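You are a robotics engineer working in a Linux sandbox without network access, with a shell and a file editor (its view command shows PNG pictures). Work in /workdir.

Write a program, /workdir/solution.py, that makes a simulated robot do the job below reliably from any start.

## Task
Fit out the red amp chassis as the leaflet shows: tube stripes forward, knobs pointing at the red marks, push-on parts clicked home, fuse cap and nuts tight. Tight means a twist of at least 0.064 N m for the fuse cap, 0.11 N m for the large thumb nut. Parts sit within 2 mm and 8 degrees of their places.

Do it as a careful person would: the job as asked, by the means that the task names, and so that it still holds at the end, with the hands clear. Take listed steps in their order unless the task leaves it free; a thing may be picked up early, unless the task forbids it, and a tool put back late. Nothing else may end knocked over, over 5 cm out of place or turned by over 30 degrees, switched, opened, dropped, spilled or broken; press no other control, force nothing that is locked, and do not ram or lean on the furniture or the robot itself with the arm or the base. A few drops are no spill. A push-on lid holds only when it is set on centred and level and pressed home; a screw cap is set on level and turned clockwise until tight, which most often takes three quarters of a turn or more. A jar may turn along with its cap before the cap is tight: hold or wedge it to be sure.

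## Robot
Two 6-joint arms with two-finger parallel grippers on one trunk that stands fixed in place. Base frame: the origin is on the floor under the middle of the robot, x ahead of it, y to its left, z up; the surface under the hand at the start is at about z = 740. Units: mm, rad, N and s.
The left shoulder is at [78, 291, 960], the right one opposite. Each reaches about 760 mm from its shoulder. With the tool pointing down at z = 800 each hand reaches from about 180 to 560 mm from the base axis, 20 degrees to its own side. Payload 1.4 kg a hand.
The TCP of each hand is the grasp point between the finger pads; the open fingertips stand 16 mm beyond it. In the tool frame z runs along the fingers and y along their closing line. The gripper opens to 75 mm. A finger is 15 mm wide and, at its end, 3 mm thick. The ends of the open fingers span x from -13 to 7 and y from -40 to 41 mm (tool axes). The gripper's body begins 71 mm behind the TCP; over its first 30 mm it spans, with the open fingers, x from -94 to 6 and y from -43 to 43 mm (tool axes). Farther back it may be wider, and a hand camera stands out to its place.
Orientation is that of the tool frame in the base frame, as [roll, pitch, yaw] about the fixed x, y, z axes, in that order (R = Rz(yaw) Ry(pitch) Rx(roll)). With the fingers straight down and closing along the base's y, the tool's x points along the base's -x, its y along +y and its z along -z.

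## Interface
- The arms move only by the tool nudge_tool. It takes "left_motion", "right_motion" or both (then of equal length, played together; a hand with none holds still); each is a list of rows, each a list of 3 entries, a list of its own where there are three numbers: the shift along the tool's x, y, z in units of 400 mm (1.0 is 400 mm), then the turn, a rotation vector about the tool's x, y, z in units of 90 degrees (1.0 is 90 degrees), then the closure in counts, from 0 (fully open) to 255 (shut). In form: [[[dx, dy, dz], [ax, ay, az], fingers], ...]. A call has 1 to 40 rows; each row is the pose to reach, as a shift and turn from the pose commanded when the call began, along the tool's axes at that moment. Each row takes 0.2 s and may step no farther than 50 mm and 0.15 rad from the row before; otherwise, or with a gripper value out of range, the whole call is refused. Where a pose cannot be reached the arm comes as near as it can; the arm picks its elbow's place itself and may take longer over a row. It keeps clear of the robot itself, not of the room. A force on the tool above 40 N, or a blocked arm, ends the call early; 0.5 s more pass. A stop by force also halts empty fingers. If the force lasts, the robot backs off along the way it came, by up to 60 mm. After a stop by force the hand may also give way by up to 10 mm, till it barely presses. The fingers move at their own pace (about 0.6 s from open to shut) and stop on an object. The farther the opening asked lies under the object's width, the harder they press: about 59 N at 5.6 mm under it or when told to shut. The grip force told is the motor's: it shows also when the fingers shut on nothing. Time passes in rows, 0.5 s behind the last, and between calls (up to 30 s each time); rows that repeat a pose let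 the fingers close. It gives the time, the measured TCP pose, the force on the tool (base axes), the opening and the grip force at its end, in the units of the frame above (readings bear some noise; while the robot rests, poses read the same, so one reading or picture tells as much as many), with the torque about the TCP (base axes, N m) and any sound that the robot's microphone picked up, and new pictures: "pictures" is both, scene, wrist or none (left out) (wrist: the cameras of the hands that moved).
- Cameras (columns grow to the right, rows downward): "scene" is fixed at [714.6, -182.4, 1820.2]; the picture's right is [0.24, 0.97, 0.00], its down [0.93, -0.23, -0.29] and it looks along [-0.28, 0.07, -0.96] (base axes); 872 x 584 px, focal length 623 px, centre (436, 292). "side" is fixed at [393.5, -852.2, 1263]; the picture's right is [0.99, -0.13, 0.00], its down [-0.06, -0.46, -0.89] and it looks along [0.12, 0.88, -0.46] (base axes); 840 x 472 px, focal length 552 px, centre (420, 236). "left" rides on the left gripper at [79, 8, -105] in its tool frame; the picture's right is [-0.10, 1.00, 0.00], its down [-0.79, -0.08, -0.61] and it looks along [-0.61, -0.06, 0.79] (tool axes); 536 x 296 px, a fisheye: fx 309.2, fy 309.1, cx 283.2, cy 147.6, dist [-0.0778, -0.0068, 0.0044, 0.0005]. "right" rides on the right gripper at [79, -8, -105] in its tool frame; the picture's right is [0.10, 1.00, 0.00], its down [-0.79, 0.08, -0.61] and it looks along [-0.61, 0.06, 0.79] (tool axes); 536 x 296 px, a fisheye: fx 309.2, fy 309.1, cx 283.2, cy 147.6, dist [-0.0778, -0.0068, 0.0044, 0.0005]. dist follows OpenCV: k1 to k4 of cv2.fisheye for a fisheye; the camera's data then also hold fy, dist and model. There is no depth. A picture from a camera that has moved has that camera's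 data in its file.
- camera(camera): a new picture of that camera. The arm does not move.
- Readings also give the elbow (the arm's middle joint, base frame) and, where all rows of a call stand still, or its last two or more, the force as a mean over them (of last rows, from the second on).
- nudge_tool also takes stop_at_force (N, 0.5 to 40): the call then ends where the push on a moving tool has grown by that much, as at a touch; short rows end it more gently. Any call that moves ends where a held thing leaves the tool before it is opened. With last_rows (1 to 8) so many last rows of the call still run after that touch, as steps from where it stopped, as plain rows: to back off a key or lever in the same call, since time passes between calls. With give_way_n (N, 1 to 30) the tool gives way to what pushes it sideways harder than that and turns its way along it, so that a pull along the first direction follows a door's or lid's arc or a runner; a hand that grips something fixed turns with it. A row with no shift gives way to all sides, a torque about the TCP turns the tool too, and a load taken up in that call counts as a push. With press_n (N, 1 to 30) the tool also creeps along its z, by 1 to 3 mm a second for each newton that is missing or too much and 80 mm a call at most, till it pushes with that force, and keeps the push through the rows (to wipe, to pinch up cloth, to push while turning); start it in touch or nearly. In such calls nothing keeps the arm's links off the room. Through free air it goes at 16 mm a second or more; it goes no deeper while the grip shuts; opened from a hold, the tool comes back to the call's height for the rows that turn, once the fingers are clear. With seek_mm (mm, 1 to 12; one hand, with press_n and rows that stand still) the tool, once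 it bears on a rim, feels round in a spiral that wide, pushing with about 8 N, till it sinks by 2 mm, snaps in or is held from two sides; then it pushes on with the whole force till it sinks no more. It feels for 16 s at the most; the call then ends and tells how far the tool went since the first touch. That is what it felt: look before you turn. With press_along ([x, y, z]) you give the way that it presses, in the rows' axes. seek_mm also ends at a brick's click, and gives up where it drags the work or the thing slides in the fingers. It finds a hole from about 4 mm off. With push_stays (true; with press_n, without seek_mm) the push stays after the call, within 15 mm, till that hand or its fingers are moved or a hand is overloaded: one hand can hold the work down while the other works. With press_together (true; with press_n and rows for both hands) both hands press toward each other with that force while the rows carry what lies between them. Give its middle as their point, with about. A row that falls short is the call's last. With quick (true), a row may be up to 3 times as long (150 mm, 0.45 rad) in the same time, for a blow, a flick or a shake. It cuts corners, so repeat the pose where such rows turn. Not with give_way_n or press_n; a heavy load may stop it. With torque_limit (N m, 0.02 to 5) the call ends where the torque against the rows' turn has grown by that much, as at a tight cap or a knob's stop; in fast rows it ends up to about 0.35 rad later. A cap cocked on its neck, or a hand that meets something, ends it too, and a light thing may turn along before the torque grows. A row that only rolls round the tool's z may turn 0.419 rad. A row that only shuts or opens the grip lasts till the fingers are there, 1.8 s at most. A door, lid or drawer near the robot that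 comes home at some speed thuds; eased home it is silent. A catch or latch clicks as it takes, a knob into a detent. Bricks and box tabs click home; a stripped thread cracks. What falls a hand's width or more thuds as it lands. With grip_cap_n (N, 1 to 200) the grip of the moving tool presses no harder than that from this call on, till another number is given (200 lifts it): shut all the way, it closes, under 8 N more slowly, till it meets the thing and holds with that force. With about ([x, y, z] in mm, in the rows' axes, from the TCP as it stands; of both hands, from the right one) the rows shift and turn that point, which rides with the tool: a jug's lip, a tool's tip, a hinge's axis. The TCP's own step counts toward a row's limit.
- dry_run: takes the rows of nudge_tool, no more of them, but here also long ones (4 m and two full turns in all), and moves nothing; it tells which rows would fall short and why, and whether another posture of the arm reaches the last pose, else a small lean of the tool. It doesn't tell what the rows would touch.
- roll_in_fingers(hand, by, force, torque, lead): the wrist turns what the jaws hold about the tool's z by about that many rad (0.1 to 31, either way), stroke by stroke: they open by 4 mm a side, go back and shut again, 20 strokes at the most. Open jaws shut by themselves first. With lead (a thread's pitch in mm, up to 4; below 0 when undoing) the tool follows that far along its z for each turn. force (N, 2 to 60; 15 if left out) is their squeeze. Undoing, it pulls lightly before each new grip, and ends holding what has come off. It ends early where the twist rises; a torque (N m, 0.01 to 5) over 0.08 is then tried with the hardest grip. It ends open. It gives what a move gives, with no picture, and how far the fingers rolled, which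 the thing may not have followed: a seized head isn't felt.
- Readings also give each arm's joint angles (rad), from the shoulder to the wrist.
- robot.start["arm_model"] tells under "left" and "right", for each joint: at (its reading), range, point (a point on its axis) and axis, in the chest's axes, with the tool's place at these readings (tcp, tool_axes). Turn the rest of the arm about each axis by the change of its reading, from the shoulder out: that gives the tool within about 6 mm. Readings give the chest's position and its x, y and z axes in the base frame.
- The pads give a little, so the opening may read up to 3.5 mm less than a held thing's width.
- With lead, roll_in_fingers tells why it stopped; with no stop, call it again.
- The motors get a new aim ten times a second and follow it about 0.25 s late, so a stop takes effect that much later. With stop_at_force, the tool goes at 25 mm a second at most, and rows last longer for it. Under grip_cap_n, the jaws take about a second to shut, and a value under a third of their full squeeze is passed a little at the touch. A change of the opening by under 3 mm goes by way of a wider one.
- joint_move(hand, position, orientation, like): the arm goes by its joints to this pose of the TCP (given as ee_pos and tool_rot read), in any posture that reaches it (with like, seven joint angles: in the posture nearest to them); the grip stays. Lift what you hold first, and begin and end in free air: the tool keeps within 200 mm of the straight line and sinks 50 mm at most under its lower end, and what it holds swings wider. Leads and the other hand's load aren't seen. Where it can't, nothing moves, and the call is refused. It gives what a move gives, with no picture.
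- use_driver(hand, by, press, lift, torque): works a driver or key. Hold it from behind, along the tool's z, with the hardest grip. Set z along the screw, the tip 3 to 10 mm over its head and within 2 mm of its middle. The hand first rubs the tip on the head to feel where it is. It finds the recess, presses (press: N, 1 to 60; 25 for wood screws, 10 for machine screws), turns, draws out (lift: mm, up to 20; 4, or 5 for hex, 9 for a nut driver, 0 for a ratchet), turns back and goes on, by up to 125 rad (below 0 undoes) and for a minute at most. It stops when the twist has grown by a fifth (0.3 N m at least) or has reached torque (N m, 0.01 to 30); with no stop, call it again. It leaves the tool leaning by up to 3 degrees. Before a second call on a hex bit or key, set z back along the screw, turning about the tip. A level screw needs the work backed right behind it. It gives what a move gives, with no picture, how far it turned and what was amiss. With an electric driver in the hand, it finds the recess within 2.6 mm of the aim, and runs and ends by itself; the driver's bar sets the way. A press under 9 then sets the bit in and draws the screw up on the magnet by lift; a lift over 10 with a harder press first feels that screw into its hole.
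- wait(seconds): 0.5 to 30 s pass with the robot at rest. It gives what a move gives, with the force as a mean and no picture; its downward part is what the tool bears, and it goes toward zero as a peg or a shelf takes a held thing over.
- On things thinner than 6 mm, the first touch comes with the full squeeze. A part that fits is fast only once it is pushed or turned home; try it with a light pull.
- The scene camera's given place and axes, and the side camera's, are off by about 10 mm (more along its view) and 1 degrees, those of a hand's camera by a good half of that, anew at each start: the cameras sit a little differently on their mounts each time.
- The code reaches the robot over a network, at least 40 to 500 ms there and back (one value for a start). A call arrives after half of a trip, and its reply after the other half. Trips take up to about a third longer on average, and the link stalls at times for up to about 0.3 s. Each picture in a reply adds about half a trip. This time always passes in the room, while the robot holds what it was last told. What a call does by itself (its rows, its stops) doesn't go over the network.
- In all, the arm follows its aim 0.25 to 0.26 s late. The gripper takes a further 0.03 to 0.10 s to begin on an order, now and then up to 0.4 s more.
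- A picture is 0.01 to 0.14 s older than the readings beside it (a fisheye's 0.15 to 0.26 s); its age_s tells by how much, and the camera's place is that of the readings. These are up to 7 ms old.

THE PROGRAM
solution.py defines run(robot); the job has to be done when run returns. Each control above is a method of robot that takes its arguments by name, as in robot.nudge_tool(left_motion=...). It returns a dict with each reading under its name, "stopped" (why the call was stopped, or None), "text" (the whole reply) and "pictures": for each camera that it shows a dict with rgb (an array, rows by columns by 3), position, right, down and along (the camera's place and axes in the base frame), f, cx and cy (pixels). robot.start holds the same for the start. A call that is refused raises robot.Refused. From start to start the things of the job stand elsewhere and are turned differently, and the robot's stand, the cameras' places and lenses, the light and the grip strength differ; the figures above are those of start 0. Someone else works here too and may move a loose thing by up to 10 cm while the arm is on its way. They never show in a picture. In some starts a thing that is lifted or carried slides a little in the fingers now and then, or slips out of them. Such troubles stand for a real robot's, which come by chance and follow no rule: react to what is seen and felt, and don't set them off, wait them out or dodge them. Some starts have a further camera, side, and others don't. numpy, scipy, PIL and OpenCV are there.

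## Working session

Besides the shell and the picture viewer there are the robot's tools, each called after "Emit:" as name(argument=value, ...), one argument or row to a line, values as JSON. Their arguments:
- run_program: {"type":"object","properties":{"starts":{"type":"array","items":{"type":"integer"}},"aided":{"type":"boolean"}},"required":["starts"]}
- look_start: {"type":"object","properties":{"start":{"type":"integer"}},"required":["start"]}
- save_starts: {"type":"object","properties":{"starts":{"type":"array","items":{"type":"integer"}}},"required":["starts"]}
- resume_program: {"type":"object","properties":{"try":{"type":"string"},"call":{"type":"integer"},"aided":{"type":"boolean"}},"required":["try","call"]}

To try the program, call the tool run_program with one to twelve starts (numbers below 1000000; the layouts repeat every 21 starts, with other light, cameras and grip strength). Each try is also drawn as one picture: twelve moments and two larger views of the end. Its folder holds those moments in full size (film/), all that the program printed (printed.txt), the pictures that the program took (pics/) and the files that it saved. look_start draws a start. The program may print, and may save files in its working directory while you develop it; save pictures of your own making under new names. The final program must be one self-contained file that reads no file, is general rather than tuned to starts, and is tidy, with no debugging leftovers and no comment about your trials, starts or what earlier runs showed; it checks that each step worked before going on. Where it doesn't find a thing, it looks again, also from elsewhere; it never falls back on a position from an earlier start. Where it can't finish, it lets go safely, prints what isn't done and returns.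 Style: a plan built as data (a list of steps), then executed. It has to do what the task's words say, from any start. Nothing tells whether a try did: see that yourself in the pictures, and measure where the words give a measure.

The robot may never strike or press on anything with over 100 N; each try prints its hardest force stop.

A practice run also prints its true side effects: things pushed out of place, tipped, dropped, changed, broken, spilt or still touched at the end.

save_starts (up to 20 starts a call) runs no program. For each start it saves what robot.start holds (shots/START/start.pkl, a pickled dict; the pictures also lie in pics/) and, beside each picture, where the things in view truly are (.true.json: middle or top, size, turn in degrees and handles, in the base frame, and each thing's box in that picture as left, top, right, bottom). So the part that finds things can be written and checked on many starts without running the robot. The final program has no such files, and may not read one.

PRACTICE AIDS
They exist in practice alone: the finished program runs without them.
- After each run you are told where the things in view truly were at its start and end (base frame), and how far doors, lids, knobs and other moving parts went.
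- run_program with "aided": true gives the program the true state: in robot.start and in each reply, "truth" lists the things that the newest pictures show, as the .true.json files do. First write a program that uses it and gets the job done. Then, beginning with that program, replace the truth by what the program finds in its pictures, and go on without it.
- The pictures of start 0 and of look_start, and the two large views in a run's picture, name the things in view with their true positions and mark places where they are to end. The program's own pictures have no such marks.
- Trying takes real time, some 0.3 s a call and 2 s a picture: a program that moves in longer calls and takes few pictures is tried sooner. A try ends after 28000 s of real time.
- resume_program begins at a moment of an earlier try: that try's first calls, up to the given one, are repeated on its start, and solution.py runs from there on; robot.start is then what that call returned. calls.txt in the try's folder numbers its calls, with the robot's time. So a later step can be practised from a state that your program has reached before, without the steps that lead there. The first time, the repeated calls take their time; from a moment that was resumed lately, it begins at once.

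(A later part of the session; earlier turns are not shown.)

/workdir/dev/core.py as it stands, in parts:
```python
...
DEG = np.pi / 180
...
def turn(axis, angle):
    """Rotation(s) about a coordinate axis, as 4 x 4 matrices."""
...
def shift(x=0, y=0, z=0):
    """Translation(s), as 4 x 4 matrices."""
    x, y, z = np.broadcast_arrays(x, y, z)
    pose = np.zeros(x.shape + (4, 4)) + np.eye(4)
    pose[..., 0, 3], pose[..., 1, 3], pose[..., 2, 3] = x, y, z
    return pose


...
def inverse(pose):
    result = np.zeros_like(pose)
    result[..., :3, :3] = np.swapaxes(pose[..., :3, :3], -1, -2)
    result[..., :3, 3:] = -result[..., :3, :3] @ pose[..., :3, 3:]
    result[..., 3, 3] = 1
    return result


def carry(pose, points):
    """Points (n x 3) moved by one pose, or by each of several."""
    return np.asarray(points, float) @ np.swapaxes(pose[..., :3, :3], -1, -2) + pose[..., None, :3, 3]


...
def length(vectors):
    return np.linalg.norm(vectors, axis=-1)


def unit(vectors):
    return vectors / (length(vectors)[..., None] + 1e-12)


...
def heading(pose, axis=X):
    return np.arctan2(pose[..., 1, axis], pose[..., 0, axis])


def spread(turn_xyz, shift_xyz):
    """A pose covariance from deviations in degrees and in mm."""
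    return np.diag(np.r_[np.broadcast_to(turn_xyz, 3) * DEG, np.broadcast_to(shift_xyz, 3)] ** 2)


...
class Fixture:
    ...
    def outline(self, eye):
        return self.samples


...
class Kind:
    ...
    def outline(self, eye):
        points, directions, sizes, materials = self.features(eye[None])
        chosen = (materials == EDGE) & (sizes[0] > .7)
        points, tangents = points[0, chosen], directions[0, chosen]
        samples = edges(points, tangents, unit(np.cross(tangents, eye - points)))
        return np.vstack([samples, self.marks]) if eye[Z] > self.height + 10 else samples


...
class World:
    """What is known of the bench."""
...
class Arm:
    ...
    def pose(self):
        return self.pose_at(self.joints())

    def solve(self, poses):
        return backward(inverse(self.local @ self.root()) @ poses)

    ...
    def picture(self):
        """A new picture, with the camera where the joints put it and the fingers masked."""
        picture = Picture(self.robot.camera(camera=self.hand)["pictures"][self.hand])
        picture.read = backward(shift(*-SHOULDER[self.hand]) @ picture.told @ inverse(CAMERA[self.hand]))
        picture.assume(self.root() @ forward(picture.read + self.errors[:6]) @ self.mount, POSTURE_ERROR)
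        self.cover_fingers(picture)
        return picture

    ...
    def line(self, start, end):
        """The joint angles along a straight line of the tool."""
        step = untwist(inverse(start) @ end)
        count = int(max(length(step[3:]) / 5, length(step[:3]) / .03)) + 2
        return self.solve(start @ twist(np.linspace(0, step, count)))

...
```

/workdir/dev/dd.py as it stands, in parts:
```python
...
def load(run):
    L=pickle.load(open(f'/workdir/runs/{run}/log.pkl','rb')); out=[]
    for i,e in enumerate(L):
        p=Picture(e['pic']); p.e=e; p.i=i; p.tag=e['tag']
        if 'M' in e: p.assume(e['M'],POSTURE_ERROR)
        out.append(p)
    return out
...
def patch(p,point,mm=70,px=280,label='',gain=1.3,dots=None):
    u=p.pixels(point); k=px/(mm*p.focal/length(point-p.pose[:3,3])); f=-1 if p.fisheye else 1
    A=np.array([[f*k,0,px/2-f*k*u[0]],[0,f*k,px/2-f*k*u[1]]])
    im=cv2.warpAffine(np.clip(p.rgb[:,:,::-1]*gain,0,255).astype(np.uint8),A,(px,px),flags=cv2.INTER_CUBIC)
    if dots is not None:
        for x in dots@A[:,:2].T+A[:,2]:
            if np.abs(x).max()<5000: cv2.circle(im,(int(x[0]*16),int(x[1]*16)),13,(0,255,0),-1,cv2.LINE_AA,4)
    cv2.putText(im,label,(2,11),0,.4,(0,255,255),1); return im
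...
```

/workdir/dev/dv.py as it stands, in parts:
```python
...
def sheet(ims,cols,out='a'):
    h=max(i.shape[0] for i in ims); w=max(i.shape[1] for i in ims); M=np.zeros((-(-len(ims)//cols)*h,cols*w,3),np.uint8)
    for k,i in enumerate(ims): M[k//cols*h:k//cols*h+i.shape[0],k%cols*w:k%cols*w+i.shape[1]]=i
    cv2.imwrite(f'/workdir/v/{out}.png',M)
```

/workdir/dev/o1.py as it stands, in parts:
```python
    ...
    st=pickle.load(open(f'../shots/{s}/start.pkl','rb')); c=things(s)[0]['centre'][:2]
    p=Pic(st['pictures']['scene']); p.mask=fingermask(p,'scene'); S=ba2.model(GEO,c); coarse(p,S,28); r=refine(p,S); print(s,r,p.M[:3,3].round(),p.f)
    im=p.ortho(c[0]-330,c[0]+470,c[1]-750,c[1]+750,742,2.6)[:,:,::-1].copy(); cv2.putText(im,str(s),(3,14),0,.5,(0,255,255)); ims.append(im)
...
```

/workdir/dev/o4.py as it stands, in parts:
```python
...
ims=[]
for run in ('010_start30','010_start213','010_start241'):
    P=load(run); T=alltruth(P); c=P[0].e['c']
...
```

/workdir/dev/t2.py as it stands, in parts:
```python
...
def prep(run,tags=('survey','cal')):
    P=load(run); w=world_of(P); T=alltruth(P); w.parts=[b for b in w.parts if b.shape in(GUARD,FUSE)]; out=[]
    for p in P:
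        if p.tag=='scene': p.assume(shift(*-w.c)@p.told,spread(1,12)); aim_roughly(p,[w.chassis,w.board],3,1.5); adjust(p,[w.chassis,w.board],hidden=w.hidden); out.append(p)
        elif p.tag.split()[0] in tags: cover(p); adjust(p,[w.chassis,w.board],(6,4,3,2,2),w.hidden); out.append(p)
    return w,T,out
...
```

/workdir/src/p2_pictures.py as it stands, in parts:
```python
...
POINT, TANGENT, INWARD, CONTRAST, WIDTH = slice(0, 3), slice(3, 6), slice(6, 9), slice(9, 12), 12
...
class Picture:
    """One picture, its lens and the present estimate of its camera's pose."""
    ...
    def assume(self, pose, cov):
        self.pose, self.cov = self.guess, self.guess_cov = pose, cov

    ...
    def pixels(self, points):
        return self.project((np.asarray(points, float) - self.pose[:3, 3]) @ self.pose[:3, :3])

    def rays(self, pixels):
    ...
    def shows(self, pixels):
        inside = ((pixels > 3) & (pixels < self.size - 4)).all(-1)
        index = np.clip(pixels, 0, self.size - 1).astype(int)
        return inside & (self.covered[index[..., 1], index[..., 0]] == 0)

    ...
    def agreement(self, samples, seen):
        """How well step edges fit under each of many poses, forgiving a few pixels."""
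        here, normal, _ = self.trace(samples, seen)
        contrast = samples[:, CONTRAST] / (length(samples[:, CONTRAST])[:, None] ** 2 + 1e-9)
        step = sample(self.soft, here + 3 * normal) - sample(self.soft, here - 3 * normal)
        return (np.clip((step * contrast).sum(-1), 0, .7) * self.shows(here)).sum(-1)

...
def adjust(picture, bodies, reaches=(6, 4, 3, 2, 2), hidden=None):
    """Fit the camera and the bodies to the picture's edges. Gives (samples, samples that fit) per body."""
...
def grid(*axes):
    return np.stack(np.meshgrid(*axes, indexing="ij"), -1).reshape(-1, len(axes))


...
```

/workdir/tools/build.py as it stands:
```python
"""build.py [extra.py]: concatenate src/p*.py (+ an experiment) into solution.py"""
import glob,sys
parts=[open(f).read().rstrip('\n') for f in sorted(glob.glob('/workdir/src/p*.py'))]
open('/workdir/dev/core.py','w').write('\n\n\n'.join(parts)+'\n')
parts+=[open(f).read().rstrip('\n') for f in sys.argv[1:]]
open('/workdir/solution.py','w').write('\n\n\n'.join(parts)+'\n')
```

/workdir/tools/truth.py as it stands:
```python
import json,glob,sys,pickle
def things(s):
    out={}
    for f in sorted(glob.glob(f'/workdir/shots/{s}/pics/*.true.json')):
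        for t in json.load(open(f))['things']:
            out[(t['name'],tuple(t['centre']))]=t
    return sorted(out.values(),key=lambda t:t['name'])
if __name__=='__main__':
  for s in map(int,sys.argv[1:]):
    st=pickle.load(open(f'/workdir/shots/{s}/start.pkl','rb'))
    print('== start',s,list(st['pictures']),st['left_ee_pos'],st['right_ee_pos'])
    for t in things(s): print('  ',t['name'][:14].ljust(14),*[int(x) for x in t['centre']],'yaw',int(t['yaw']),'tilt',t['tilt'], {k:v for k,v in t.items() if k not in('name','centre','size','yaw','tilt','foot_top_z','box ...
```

View /workdir/v/a.png

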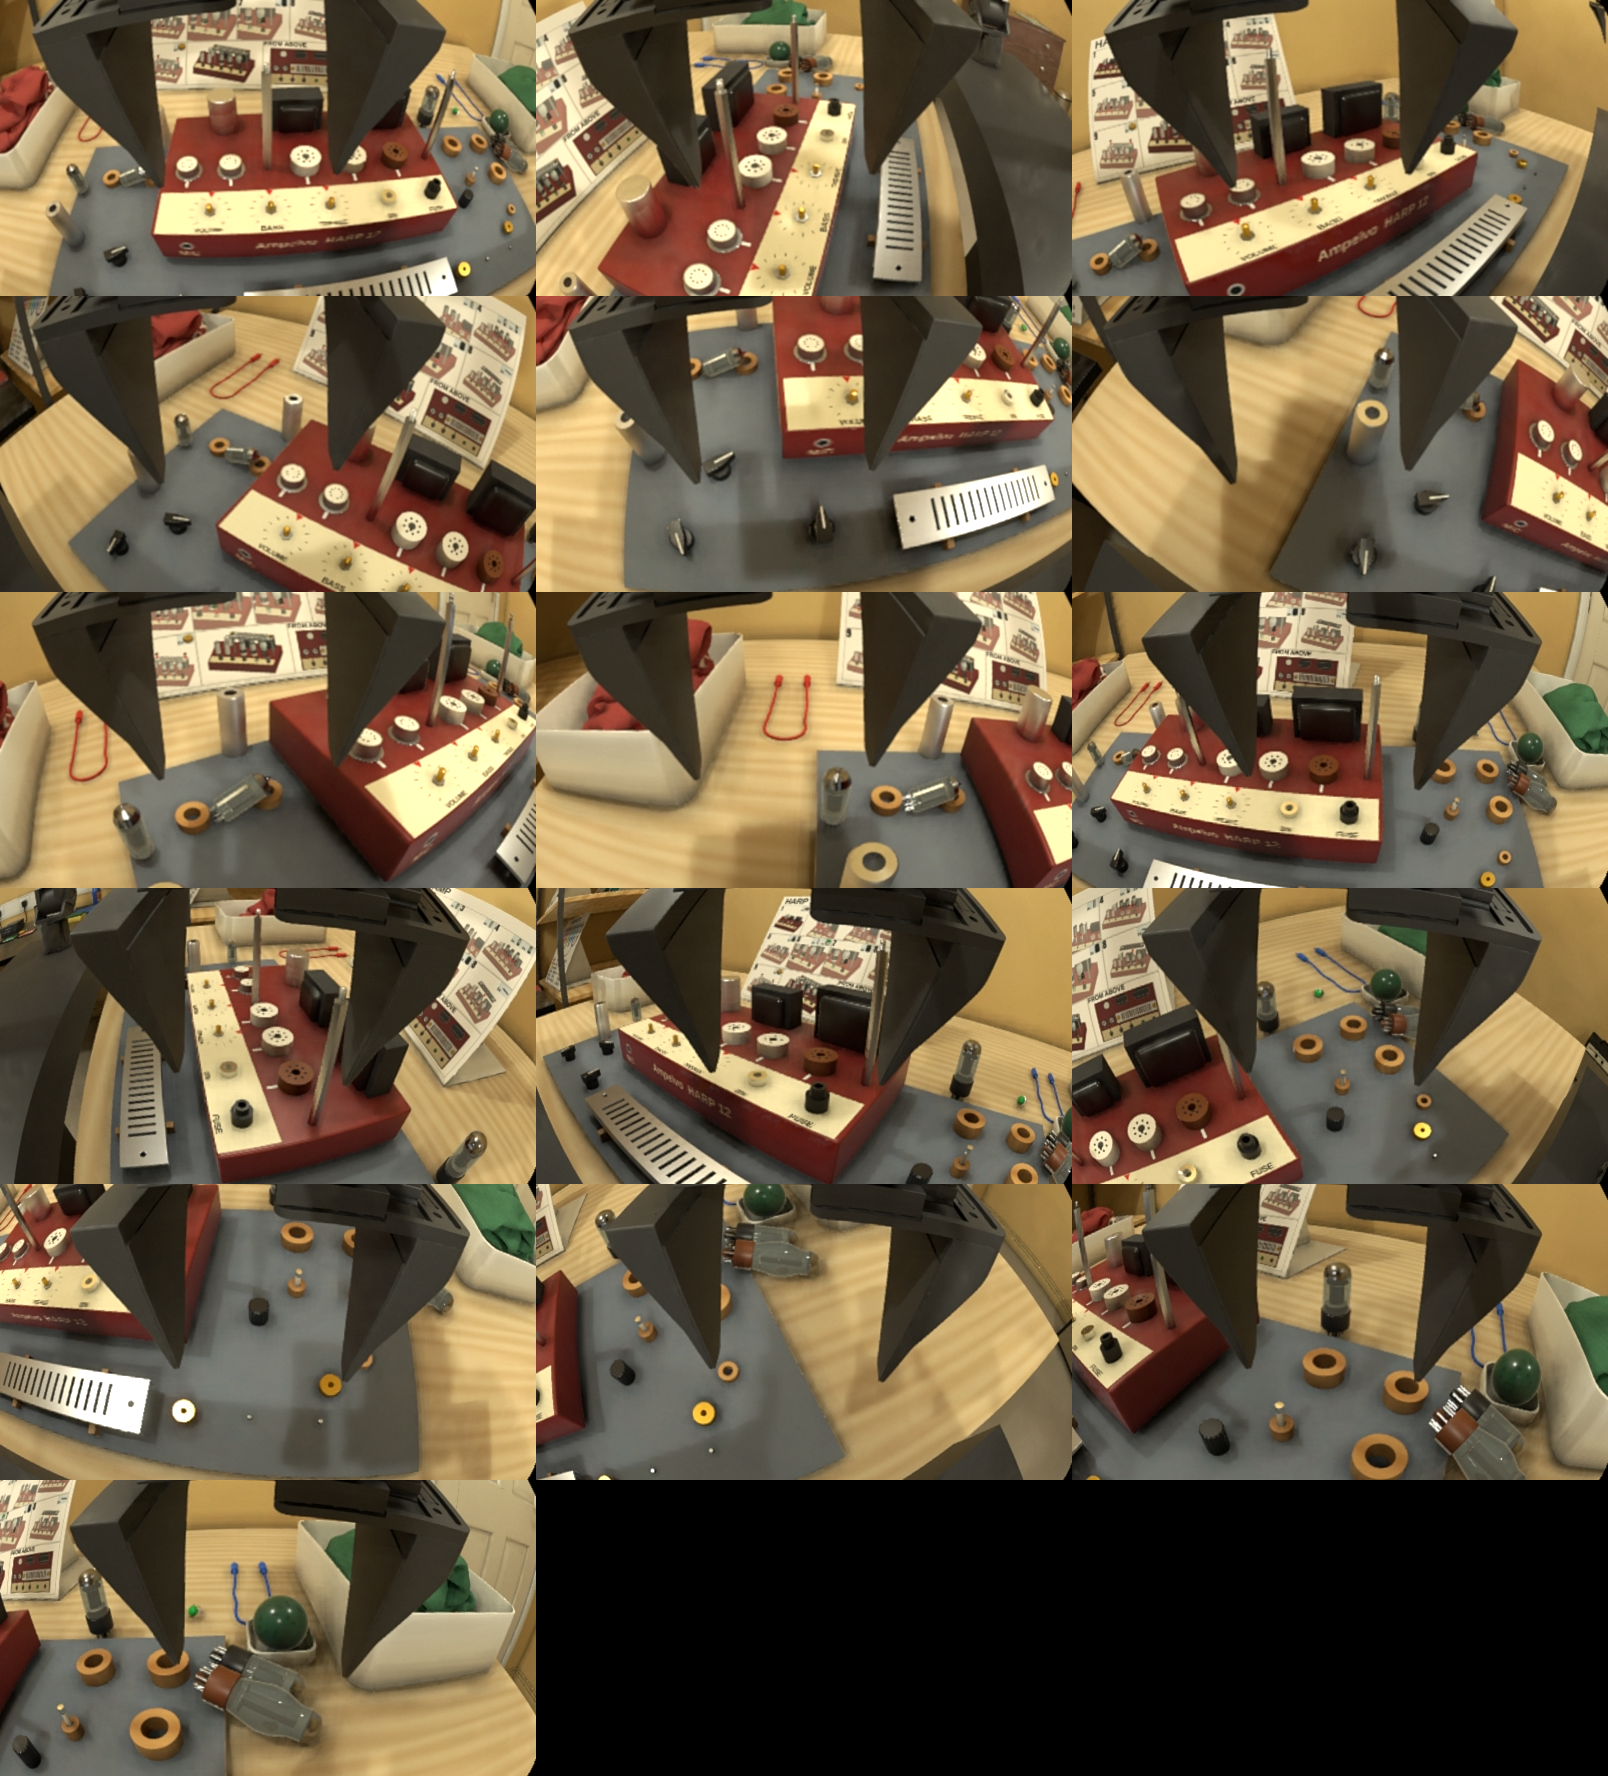

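```bash
cd /workdir/dev; cat > o8.py <<'E'
from dv import *
ims=[]
for s in range(21):
    d=pickle.load(open(f'/workdir/shots/{s}/start.pkl','rb'))['pictures']['scene']
    im=cv2.resize(d['rgb'][:,:,::-1],(436,292),interpolation=cv2.INTER_AREA); cv2.putText(im,str(s),(3,14),0,.5,(0,255,255),1); ims.append(im)
sheet(ims[:20],4,'a')
E
rm -f ../v/a.png; python3 o8.py
```

```text
(no output)
```

View /workdir/v/a.png

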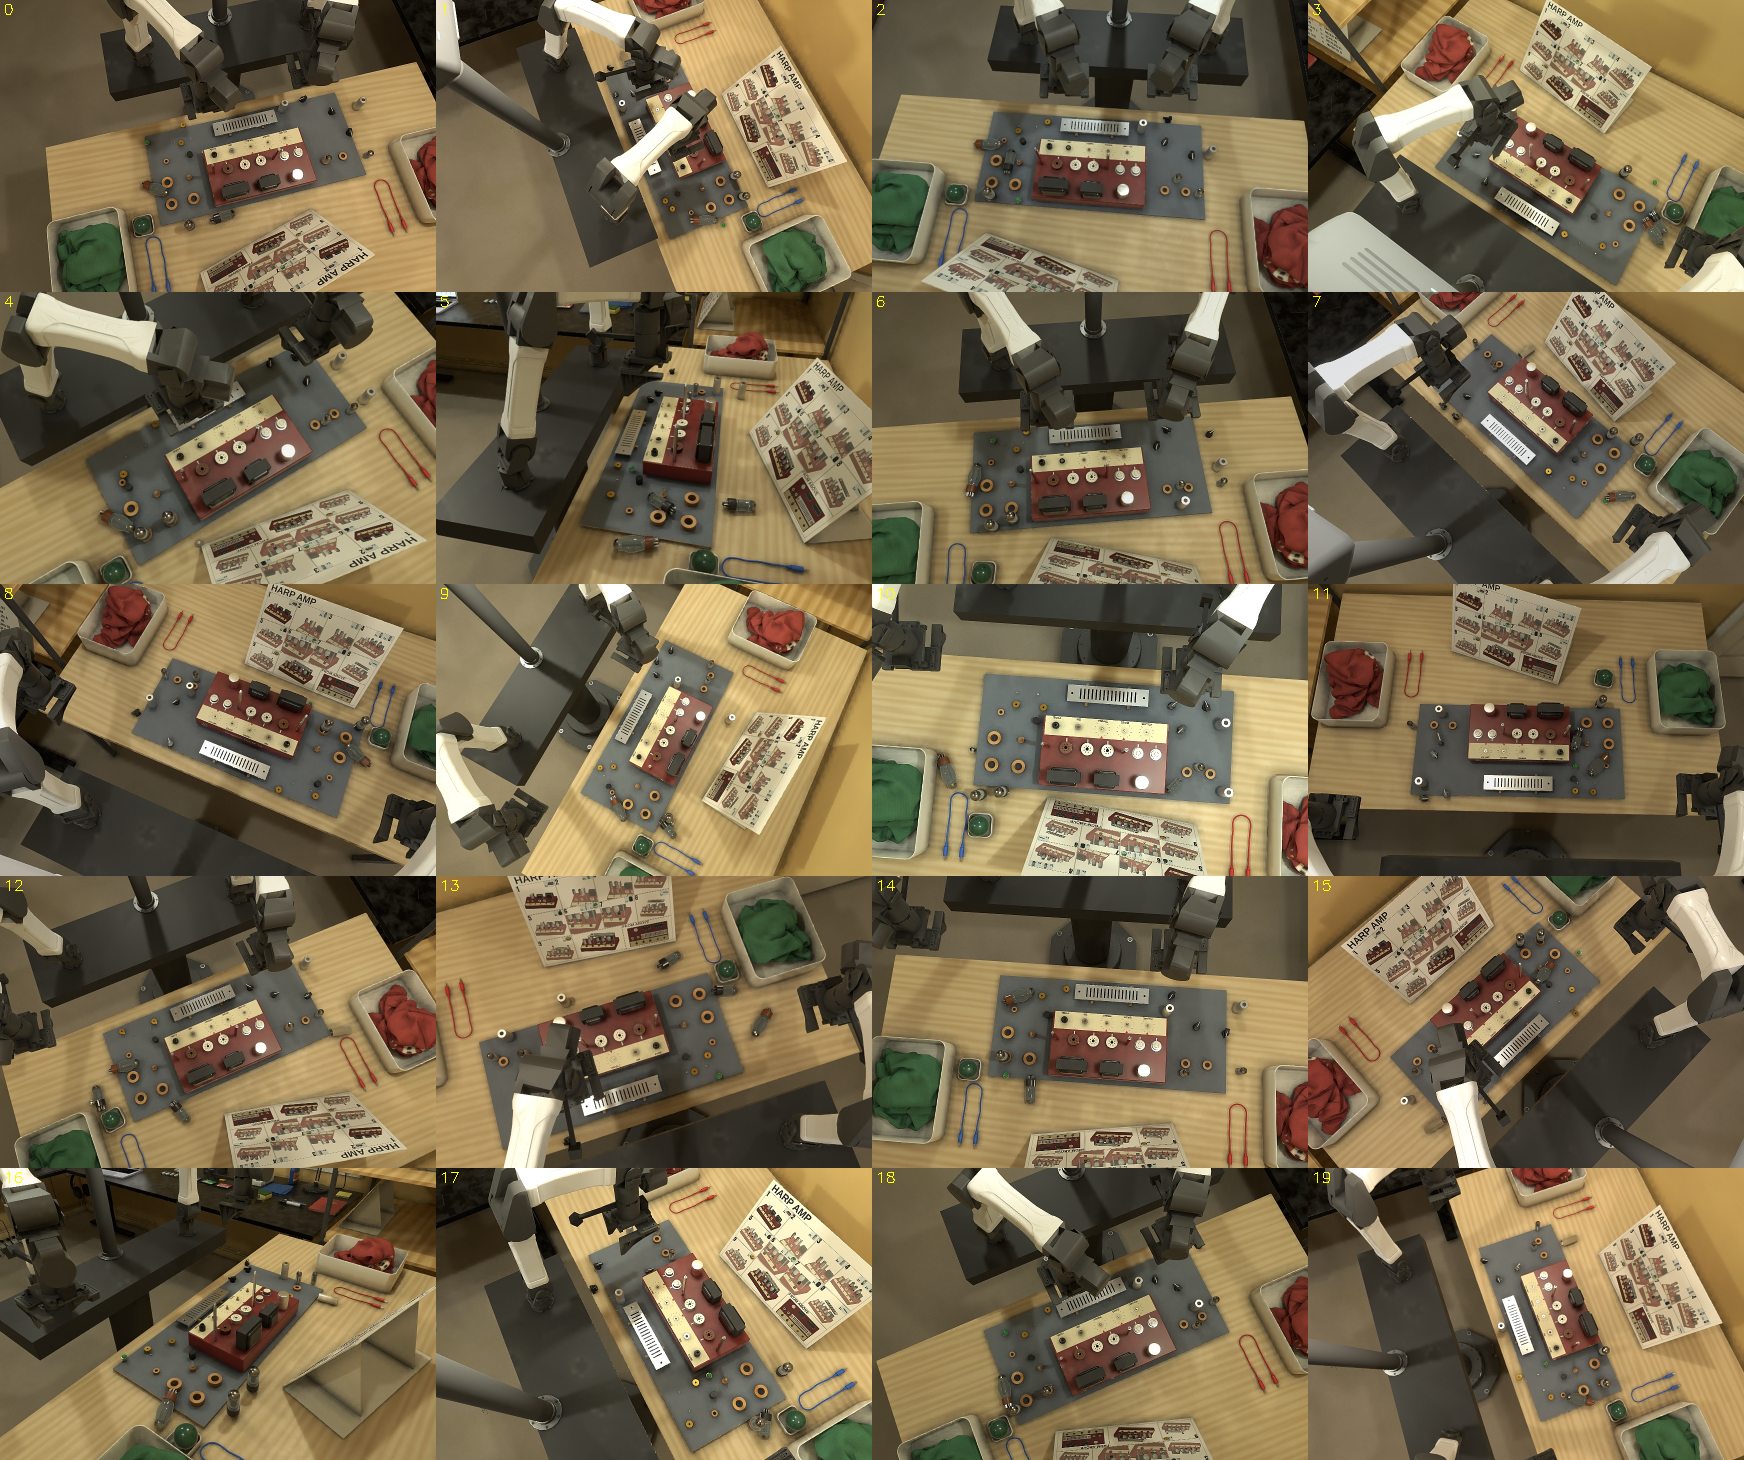

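```bash
cd /workdir; cat >> src/p2_pictures.py <<'E'


def slide_roughly(picture, body, reach, swing, step):
    """Slide a body by up to reach and turn it by up to swing degrees to where its edges fit best."""
    steps = np.arange(-(reach // step), reach // step + 1) * step
    x, y, yaw = grid(steps, steps, np.arange(-swing, swing + .1, 2) * DEG).T
    poses = shift(x, y) @ body.pose @ turn(Z, yaw)
    samples = body.shape.outline(carry(inverse(body.pose), [picture.pose[:3, 3]])[0])
    samples = samples[samples[:, WIDTH] == 0]
    samples = samples[::len(samples) // 80 + 1]
    score = [picture.agreement(samples, inverse(picture.pose) @ poses[k:k + 1000]) for k in range(0, len(poses), 1000)]
    body.pose = poses[np.concatenate(score).argmax()]
E
python3 tools/build.py; cd dev; cat > t4.py <<'E'
from dd import *
def register(d):
    p=Picture(d); w=World(); p.assume(p.told,spread(1,12))
    w.chassis.pose=shift(490,0); slide_roughly(p,w.chassis,200,6,8)
    w.board.pose=w.chassis.pose.copy(); slide_roughly(p,w.board,110,4,5)
    w.base=w.trunk.pose=inverse(w.board.pose); w.chassis.pose=w.base@w.chassis.pose; w.board.pose=np.eye(4)
    p.assume(w.base@p.told,spread(1.5,15)); n=adjust(p,[w.chassis,w.board],(8,6,4,3,2,2),w.hidden); return p,w,n
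def rect(p,z=740,x=(-280,560),y=(-780,780),k=3.):
    g=grid(np.arange(x[1],x[0],-k),np.arange(y[1],y[0],-k),[z]); u=p.pixels(g).reshape(int(np.ceil((x[1]-x[0])/k)),-1,2).astype(np.float32)
    return cv2.remap(np.ascontiguousarray(p.rgb[:,:,::-1]),u,None,cv2.INTER_LINEAR)
if __name__=='__main__':
  out={}
  for s in range(40):
    t0=time.time(); p,w,n=register(pickle.load(open(f'/workdir/shots/{s}/start.pkl','rb'))['pictures']['scene']); T=things(s)
    c=np.array([t for t in T if t['name']=='tube guard'][0]['centre'][:2])+(167,0)
    print(s,'%.1fs'%(time.time()-t0),[(a,int(b)) for a,b in n],'base err',inverse(w.base)[:2,3]-c,'%.1f'%(heading(w.base)/DEG),'chassis err',w.chassis.pose[:2,3]-(T[0]['centre'][:2]-c),'%.1f'%(heading(w.chassis.pose)/DEG)); out[s]=(p.pose,p.cov,w.chassis.pose)
  pickle.dump(out,open('/tmp/scenes.pkl','wb'))
E
python3 t4.py
```

```text
0 1.2s [(313, 293), (266, 224)] base err [ 4. 13.] 0.0 chassis err [-0.36 -0.76] 0.1
1 1.0s [(313, 111), (242, 161)] base err [11. 14.] -0.0 chassis err [-0.23 -0.95] -0.0
2 0.9s [(305, 276), (266, 241)] base err [15. 28.] 0.0 chassis err [-0.52 -0.22] 0.1
3 0.8s [(313, 272), (242, 140)] base err [-24. -20.] -0.0 chassis err [ 1.81 -1.14] -1.1
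4 1.0s [(313, 286), (266, 174)] base err [-11.   3.] 0.0 chassis err [-0.26 -0.75] 0.0
5 1.3s [(278, 237), (245, 204)] base err [0. 3.] 0.0 chassis err [ 0.21 -0.31] 0.0
6 1.2s [(307, 281), (266, 232)] base err [6. 4.] 0.0 chassis err [-0.53 -0.16] 0.1
7 0.8s [(313, 290), (243, 194)] base err [25. -7.] 0.0 chassis err [ 0.08 -0.53] -0.0
8 0.8s [(313, 297), (242, 200)] base err [ -6. -16.] 0.0 chassis err [1.57 0.07] -0.1
9 0.9s [(311, 279), (266, 242)] base err [-3. 10.] 0.0 chassis err [ 0.07 -0.51] 0.1
10 0.8s [(313, 280), (266, 243)] base err [-17.  10.] 0.0 chassis err [-0.02 -0.27] 0.1
11 0.9s [(313, 287), (243, 218)] base err [ 7. 27.] 0.0 chassis err [ 0.14 -0.85] -0.1
12 0.9s [(313, 290), (266, 225)] base err [-28.  19.] 0.0 chassis err [-0.14 -0.65] 0.1
13 0.9s [(313, 203), (243, 163)] base err [-21.  14.] 0.0 chassis err [ 0.57 -1.55] 0.0
14 0.8s [(313, 283), (266, 243)] base err [ 2. 22.] 0.0 chassis err [-0.19 -0.32] 0.1
15 0.8s [(313, 251), (242, 194)] base err [12.  2.] 0.0 chassis err [ 0.04 -0.21] 0.0
16 0.8s [(289, 267), (243, 174)] base err [-30.  12.] -2.0 chassis err [ 0.39 -0.28] -0.1
17 1.0s [(313, 294), (242, 143)] base err [  9. -17.] -2.0 chassis err [ 2.06 -0.37] -0.4
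18 0.9s [(313, 286), (266, 206)] base err [23. 25.] 0.0 chassis err [-0.25 -0.29] 0.1
19 0.8s [(313, 267), (242, 197)] base err [ -6. -24.] 0.0 chassis err [ 0.09 -0.05] -0.0
20 0.8s [(313, 282), (266, 192)] base err [ 6. -2.] 0.0 chassis err [-0.18 -0.01] 0.0
21 0.8s [(311, 298), (266, 226)] base err [15. 21.] 0.0 chassis err [-0.74  0.05] 0.1
22 0.9s [(298, 262), (266, 190)] base err [8. 9.] 0.0 chassis err [-1.3  -1.31] 0.2
23 0.8s [(313, 229), (266, 223)] base err [-4.  4.] 0.0 chassis err [-0.03 -0.21] 0.1
24 0.8s [(313, 275), (235, 143)] base err [ 8. -9.] -0.0 chassis err [ 1.18 -1.59] -1.1
25 0.9s [(313, 294), (242, 161)] base err [11. -2.] 0.0 chassis err [ 0.57 -0.67] -0.0
26 0.8s [(302, 286), (266, 217)] base err [-40. -13.] 0.0 chassis err [-0.35 -0.03] 0.1
27 1.1s [(307, 277), (266, 226)] base err [-7. -4.] 0.0 chassis err [-0.56  0.07] 0.1
28 1.2s [(313, 296), (242, 190)] base err [ 20. -12.] 0.0 chassis err [ 0.2  -0.95] 0.0
29 0.9s [(313, 275), (266, 228)] base err [-11.  10.] -0.0 chassis err [ 0.05 -0.26] 0.1
30 0.8s [(313, 223), (240, 217)] base err [5. 5.] 0.0 chassis err [0.51 0.71] -0.0
31 0.8s [(313, 257), (266, 242)] base err [ 1. -8.] 0.0 chassis err [-0.04  0.18] 0.1
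32 0.8s [(313, 286), (266, 256)] base err [-14. -13.] 0.0 chassis err [-0.44  0.07] 0.1
33 0.8s [(313, 284), (266, 227)] base err [12.  0.] 0.0 chassis err [-0.31 -0.12] 0.1
34 1.1s [(313, 202), (242, 145)] base err [-39.   6.] 0.0 chassis err [ 0.87 -1.09] -0.1
35 1.2s [(313, 290), (242, 180)] base err [ 10. -10.] 0.0 chassis err [ 0.04 -0.3 ] 0.0
36 1.1s [(313, 282), (243, 176)] base err [ 9. 13.] 0.0 chassis err [-0.07 -0.55] 0.0
37 1.2s [(313, 290), (242, 194)] base err [-17.   3.] -2.0 chassis err [ 0.59 -1.09] -0.0
38 1.2s [(313, 286), (242, 158)] base err [-18.  17.] 0.0 chassis err [ 0.53 -0.97] 0.0
39 1.0s [(313, 164), (243, 195)] base err [23. -7.] 0.0 chassis err [0.08 0.09] 0.1
```

```bash
cd /workdir/dev; cat > o8.py <<'E'
from t4 import *
S=pickle.load(open('/tmp/scenes.pkl','rb')); ims=[]
for s in range(21):
    p=Picture(pickle.load(open(f'/workdir/shots/{s}/start.pkl','rb'))['pictures']['scene']); p.pose=S[s][0]
    im=rect(p,745,(-120,480),(-760,760),3.)
    for x in range(-100,480,100): cv2.line(im,(0,int((480-x)/3)),(4,int((480-x)/3)),(0,255,255))
    for y in range(-700,760,100): cv2.line(im,(int((760-y)/3),195),(int((760-y)/3),200),(0,255,255))
    cv2.putText(im,str(s),(8,14),0,.5,(0,255,255),1); ims.append(im)
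sheet(ims,3,'a')
E
rm -f ../v/a.png; python3 o8.py
```

```text
(no output)
```

View /workdir/v/a.png

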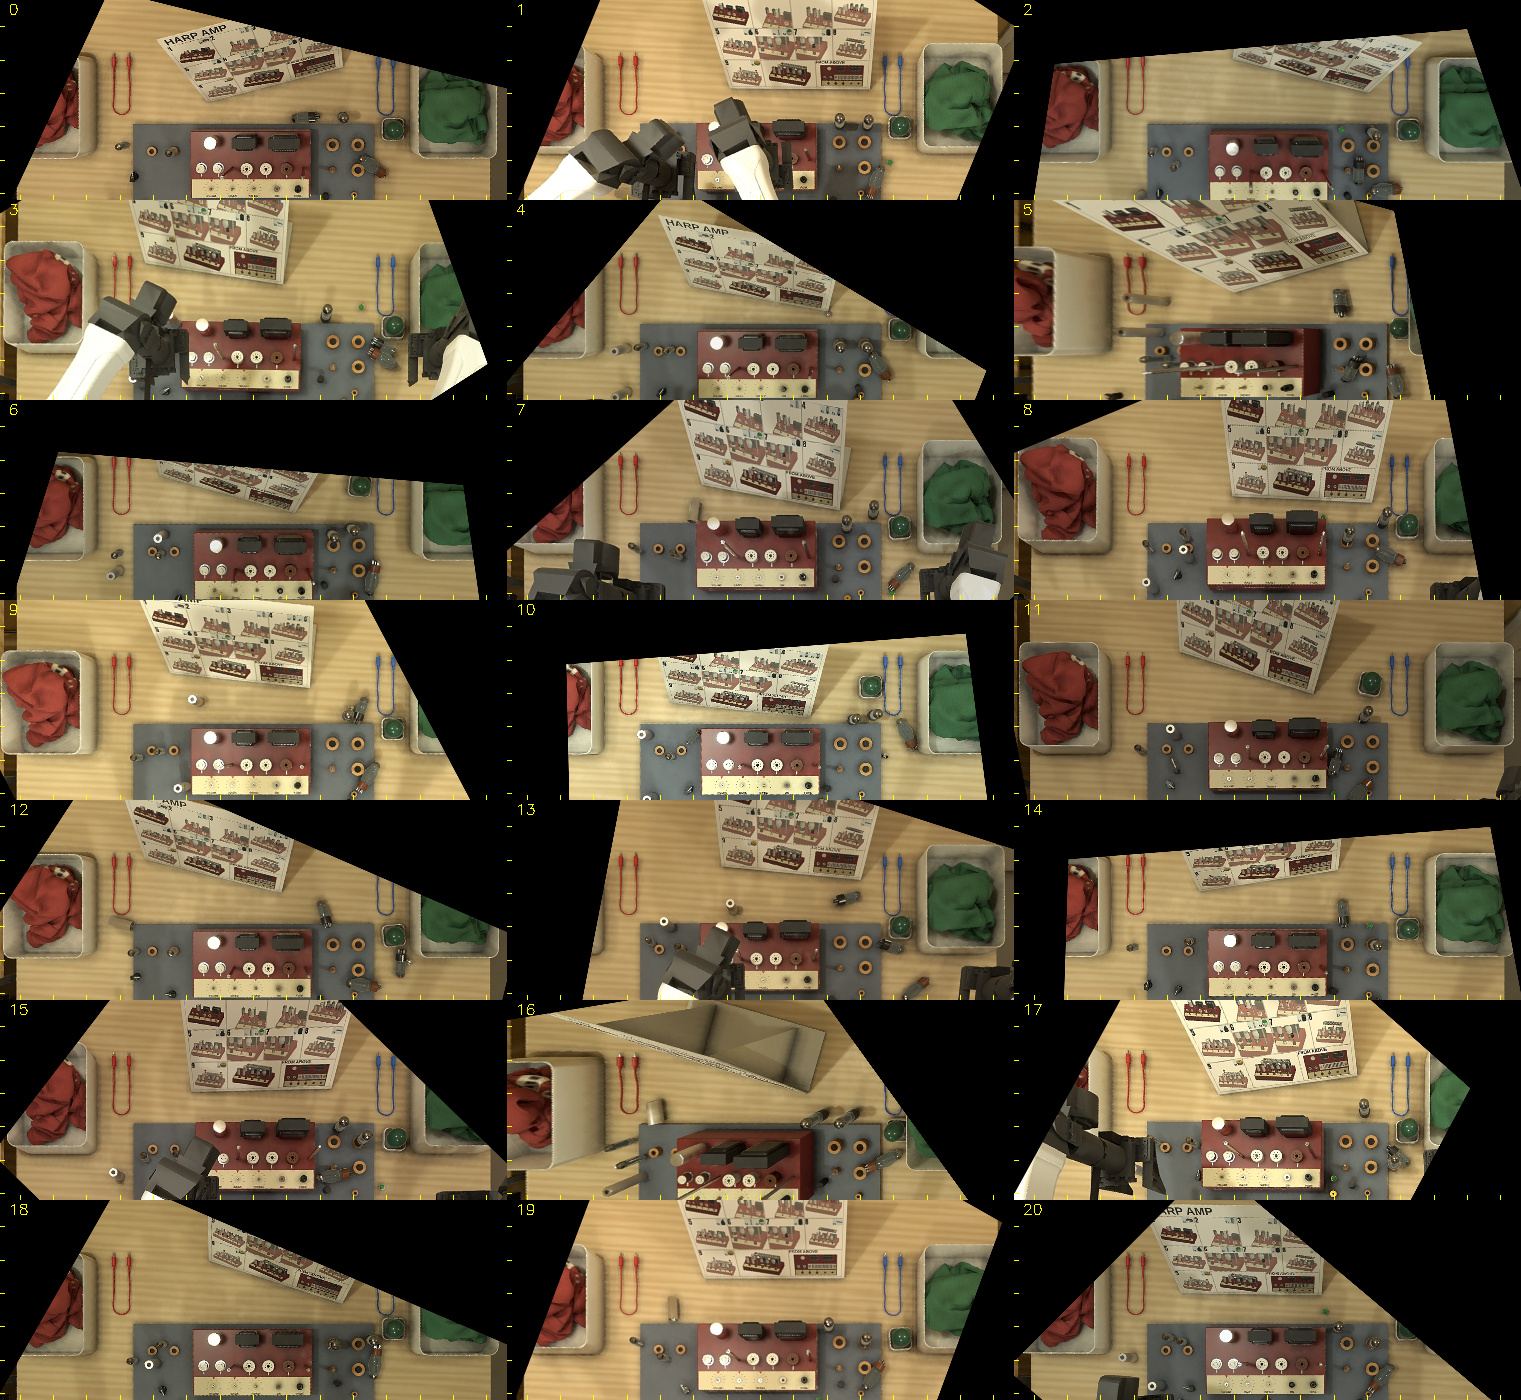

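```bash
cd /workdir/dev; cat > an13.py <<'E'
from t4 import *
S=pickle.load(open('/tmp/scenes.pkl','rb'))
C={19:[(696,76),(828,308),(670,358),(582,170)],9:[(780,264),(642,498),(534,420),(642,256)],17:[(2*(1212-872),2*(1181-1168)),(2*(1303-872),2*(1263-1168)),(2*(1231-872),2*(1346-1168)),(2*(1156-872),2*(1268-1168))],1:[(2*(782-436),2*48),(2*(847-436),2*161),(2*(767-436),2*186),(2*(721-436),2*97)]}
P={}
for s in C:
    p=Picture(pickle.load(open(f'/workdir/shots/{s}/start.pkl','rb'))['pictures']['scene']); p.pose=S[s][0]; P[s]=p
def sheetpose(x,k): return shift(x[4+3*k],x[5+3*k],x[3])@turn(Z,x[6+3*k])@turn(Y,x[2])
def res(x):
    W,L=x[:2]; return np.r_[np.concatenate([(P[s].pixels(carry(sheetpose(x,k),[(0,W/2,L),(0,-W/2,L),(0,-W/2,0),(0,W/2,0)]))-C[s]).ravel() for k,s in enumerate(C)]),(x[3]-742)/3]
r=least_squares(res,np.r_[420,297,.4,742,[230,0,0]*4]); print(r.x,r.x[2]/DEG,np.abs(r.fun).max())
ims=[]
for k,s in list(enumerate(C))[:2]:
    g=grid([0],np.arange(240,-240,-.7),np.arange(330,-20,-.7)); u=P[s].pixels(carry(sheetpose(r.x,k),g)).reshape(686,-1,2).transpose(1,0,2).astype(np.float32)
    im=cv2.remap(np.ascontiguousarray(P[s].rgb[:,:,::-1]),np.ascontiguousarray(u),None,cv2.INTER_CUBIC)
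    for y in range(-200,201,50): cv2.line(im,(int((240-y)/.7),485),(int((240-y)/.7),500),(0,0,255))
    for z in range(0,301,50): cv2.line(im,(0,int((330-z)/.7)),(15,int((330-z)/.7)),(0,0,255))
    ims.append(im)
w,T,Q=__import__('t2').prep('010_start213'); p=Q[-1]; ims.append(patch(p,np.array([95,-420,780]),160,500))
p=Picture(pickle.load(open(f'/workdir/shots/16/start.pkl','rb'))['pictures']['scene']); p.pose=S[16][0]; ims.append(patch(p,np.array([95,-420,780]),160,500))
sheet(ims,2,'a')
E
rm -f ../v/a.png; python3 an13.py
```

```text
[ 385.86  316.3     0.47  735.66  244.72  -43.92    0.02  239.64   44.69   -0.13  211.99  -43.77    0.16  213.03 -125.35    0.  ] 26.7699925427169 22.533621445644258
```

View /workdir/v/a.png

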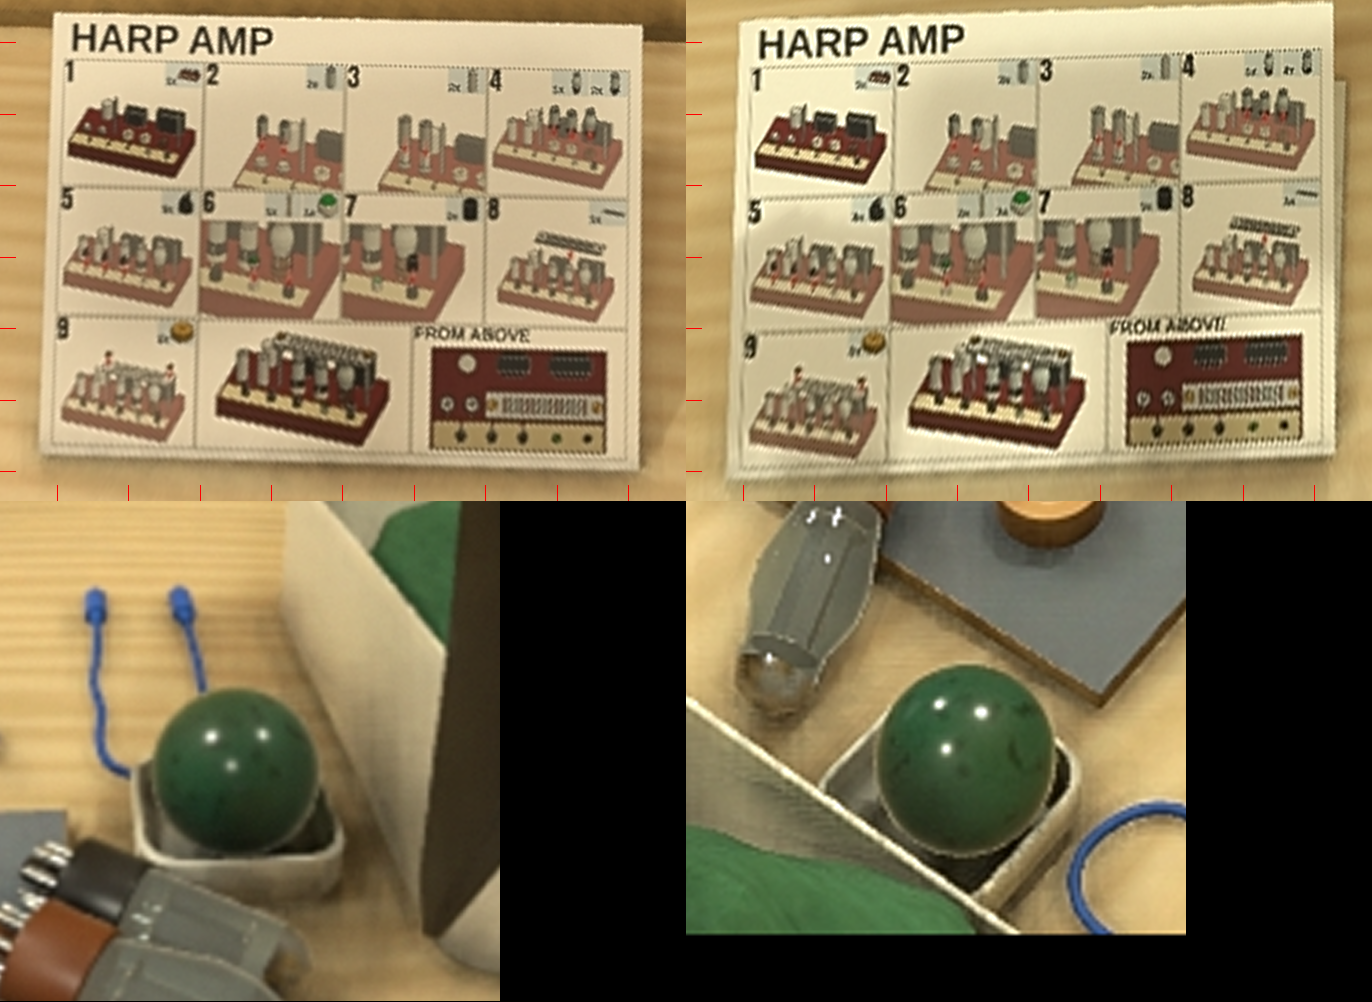

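```bash
cd /workdir/dev; cat > an13.py <<'E'
from t4 import *
S=pickle.load(open('/tmp/scenes.pkl','rb'))
C={19:[(696,76),(828,308),(670,358),(582,170)],9:[(780,264),(642,498),(534,420),(642,256)],17:[(2*(1212-872),2*(1181-1168)),(2*(1303-872),2*(1263-1168)),(2*(1231-872),2*(1346-1168)),(2*(1156-872),2*(1268-1168))]}
P={}
for s in C:
    p=Picture(pickle.load(open(f'/workdir/shots/{s}/start.pkl','rb'))['pictures']['scene']); p.pose=S[s][0]; P[s]=p
def sheetpose(x,k): return shift(x[4+3*k],x[5+3*k],x[3])@turn(Z,x[6+3*k])@turn(Y,x[2])
def res(x):
    W,L=x[:2]; return np.r_[np.concatenate([(P[s].pixels(carry(sheetpose(x,k),[(0,W/2,L),(0,-W/2,L),(0,-W/2,0),(0,W/2,0)]))-C[s]).ravel() for k,s in enumerate(C)]),(x[3]-742)/1]
r=least_squares(res,np.r_[420,297,.4,742,[230,0,0]*3]); print(r.x,r.x[2]/DEG,np.abs(r.fun).max())
ims=[]
for k,s in list(enumerate(C))[:2]:
    g=grid([0],np.arange(240,-240,-.7),np.arange(330,-20,-.7)); u=P[s].pixels(carry(sheetpose(r.x,k),g)).reshape(686,-1,2).transpose(1,0,2).astype(np.float32)
    im=cv2.remap(np.ascontiguousarray(P[s].rgb[:,:,::-1]),np.ascontiguousarray(u),None,cv2.INTER_CUBIC)
    for y in range(-200,201,50): cv2.line(im,(int((240-y)/.7),485),(int((240-y)/.7),500),(0,0,255))
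    for z in range(0,301,50): cv2.line(im,(0,int((330-z)/.7)),(15,int((330-z)/.7)),(0,0,255))
    ims.append(im)
sheet(ims,2,'a')
# ball: triangulate green blobs
for run in ('213','30','241'):
    w,T,Q=__import__('t2').prep('010_start'+run); A=np.zeros((3,3)); b=np.zeros(3); R=[]
    guess=np.array([95,-420,780]) if run!='241' else np.array([225,-330,780])
    for p in Q:
        u=p.pixels(guess)
        if not p.shows(u): continue
        g=((p.sharp[...,1]-p.sharp[...,0])>.12).astype(np.uint8); n,lab,st,ce=cv2.connectedComponentsWithStats(g); k=lab[int(u[1]),int(u[0])]
        if not k: continue
        c=cv2.findContours((lab==k).astype(np.uint8),0,1)[0][0][:,0]; rays=p.rays(c); v=np.linalg.lstsq(rays,np.ones(len(rays)),rcond=None)[0]; 
        if np.abs(rays@v-1).max()>.002: continue
        ang=np.arccos(1/length(v))+.5/p.focal; v=unit(v); M=np.eye(3)-np.outer(v,v); A+=M; b+=M@p.pose[:3,3]; R.append((ang,p.pose[:3,3]))
    if len(R)>1: c=np.linalg.solve(A,b); print(run,c,[round(np.sin(a)*length(o-c),1) for a,o in R])
E
rm -f ../v/a.png; python3 an13.py
```

```text
[378.29 315.76   0.46 741.28 242.01 -45.37   0.03 238.54  42.96  -0.13 208.57 -46.45   0.17] 26.630528108358146 21.609896648911445
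213 [  95.78 -414.42  773.57] [np.float64(25.1), np.float64(21.6), np.float64(21.5), np.float64(20.8), np.float64(18.4), np.float64(22.7), np.float64(23.3), np.float64(23.4), np.float64(24.1)]
30 [  94.34 -414.5   774.6 ] [np.float64(25.3), np.float64(24.5), np.float64(23.7), np.float64(23.7), np.float64(22.5), np.float64(20.3), np.float64(20.7), np.float64(20.7), np.float64(22.2), np.float64(23.5)]
241 [ 218.86 -326.33  774.97] [np.float64(24.5), np.float64(21.5), np.float64(18.2), np.float64(20.3)]
```

View /workdir/v/a.png

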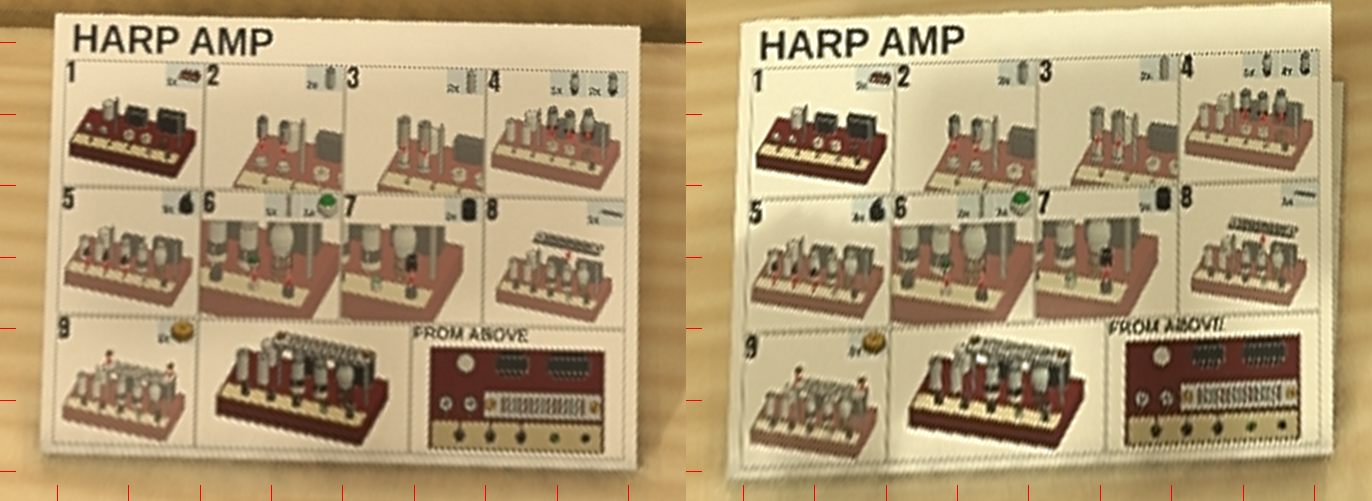

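```bash
cd /workdir/dev; python3 - <<'E'
s=open('an13.py').read()
import re
s=re.sub(r"17:\[.*\]\}","17:[(2*(772-436),26),(2*(868-436),190),(2*(796-436),356),(2*(720-436),200)],1:[(2*(782-436),2*48),(2*(847-436),2*161),(2*(767-436),2*186),(2*(721-436),2*97)]}",s).replace('[230,0,0]*3','[230,0,0]*4')
s=s[:s.index('# ball')]+"print(r.fun.round())"
open('an13.py','w').write(s)
E
rm -f ../v/a.png; python3 an13.py
```

```text
[ 385.85  313.73    0.47  741.32  243.1   -44.47    0.02  239.16   43.68   -0.13  208.36  -46.67    0.19  211.36 -125.74    0.  ] 26.78472569401721 21.087946711765653
[  7.   4.  -3.  -9.  -4.  -2.  -1.  11.  -2.   7.   5. -12.  -1.   2.  -4.   7. -14.  -4.  21.  20.   1.  -9. -14. -18.   2.   4.  -2.  -6.  -2.  -1.   3.   5.  -1.]
```

```bash
cd /workdir/dev; cat >> an13.py <<'E'

for s in C:
    f=lambda x: (P[s].pixels(carry(shift(x[3],x[4],742)@turn(Z,x[5])@turn(Y,x[2]),[(0,x[0]/2,x[1]),(0,-x[0]/2,x[1]),(0,-x[0]/2,0),(0,x[0]/2,0)]))-C[s]).ravel()
    r=least_squares(f,[420,297,.4,230,0,0]); print(s,r.x,r.fun.round())
E
python3 an13.py | tail -4
```

```text
19 [417.16 295.63   0.5  251.35 -39.79   0.02] [ 2. -1. -2. -1.  2.  2. -1.  1.]
9 [414.14 300.78   0.52 238.18  48.66  -0.13] [ 1.  2.  1. -5. -4.  6.  0. -1.]
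17 [327.02 341.64   0.34 202.06 -59.62   0.2 ] [ -2.   4.  11.   7. -10. -15.  -2.   1.]
1 [ 404.48  307.4     0.5   212.09 -123.21   -0.  ] [-0. -0. -0. -1. -0.  2.  1. -0.]
```

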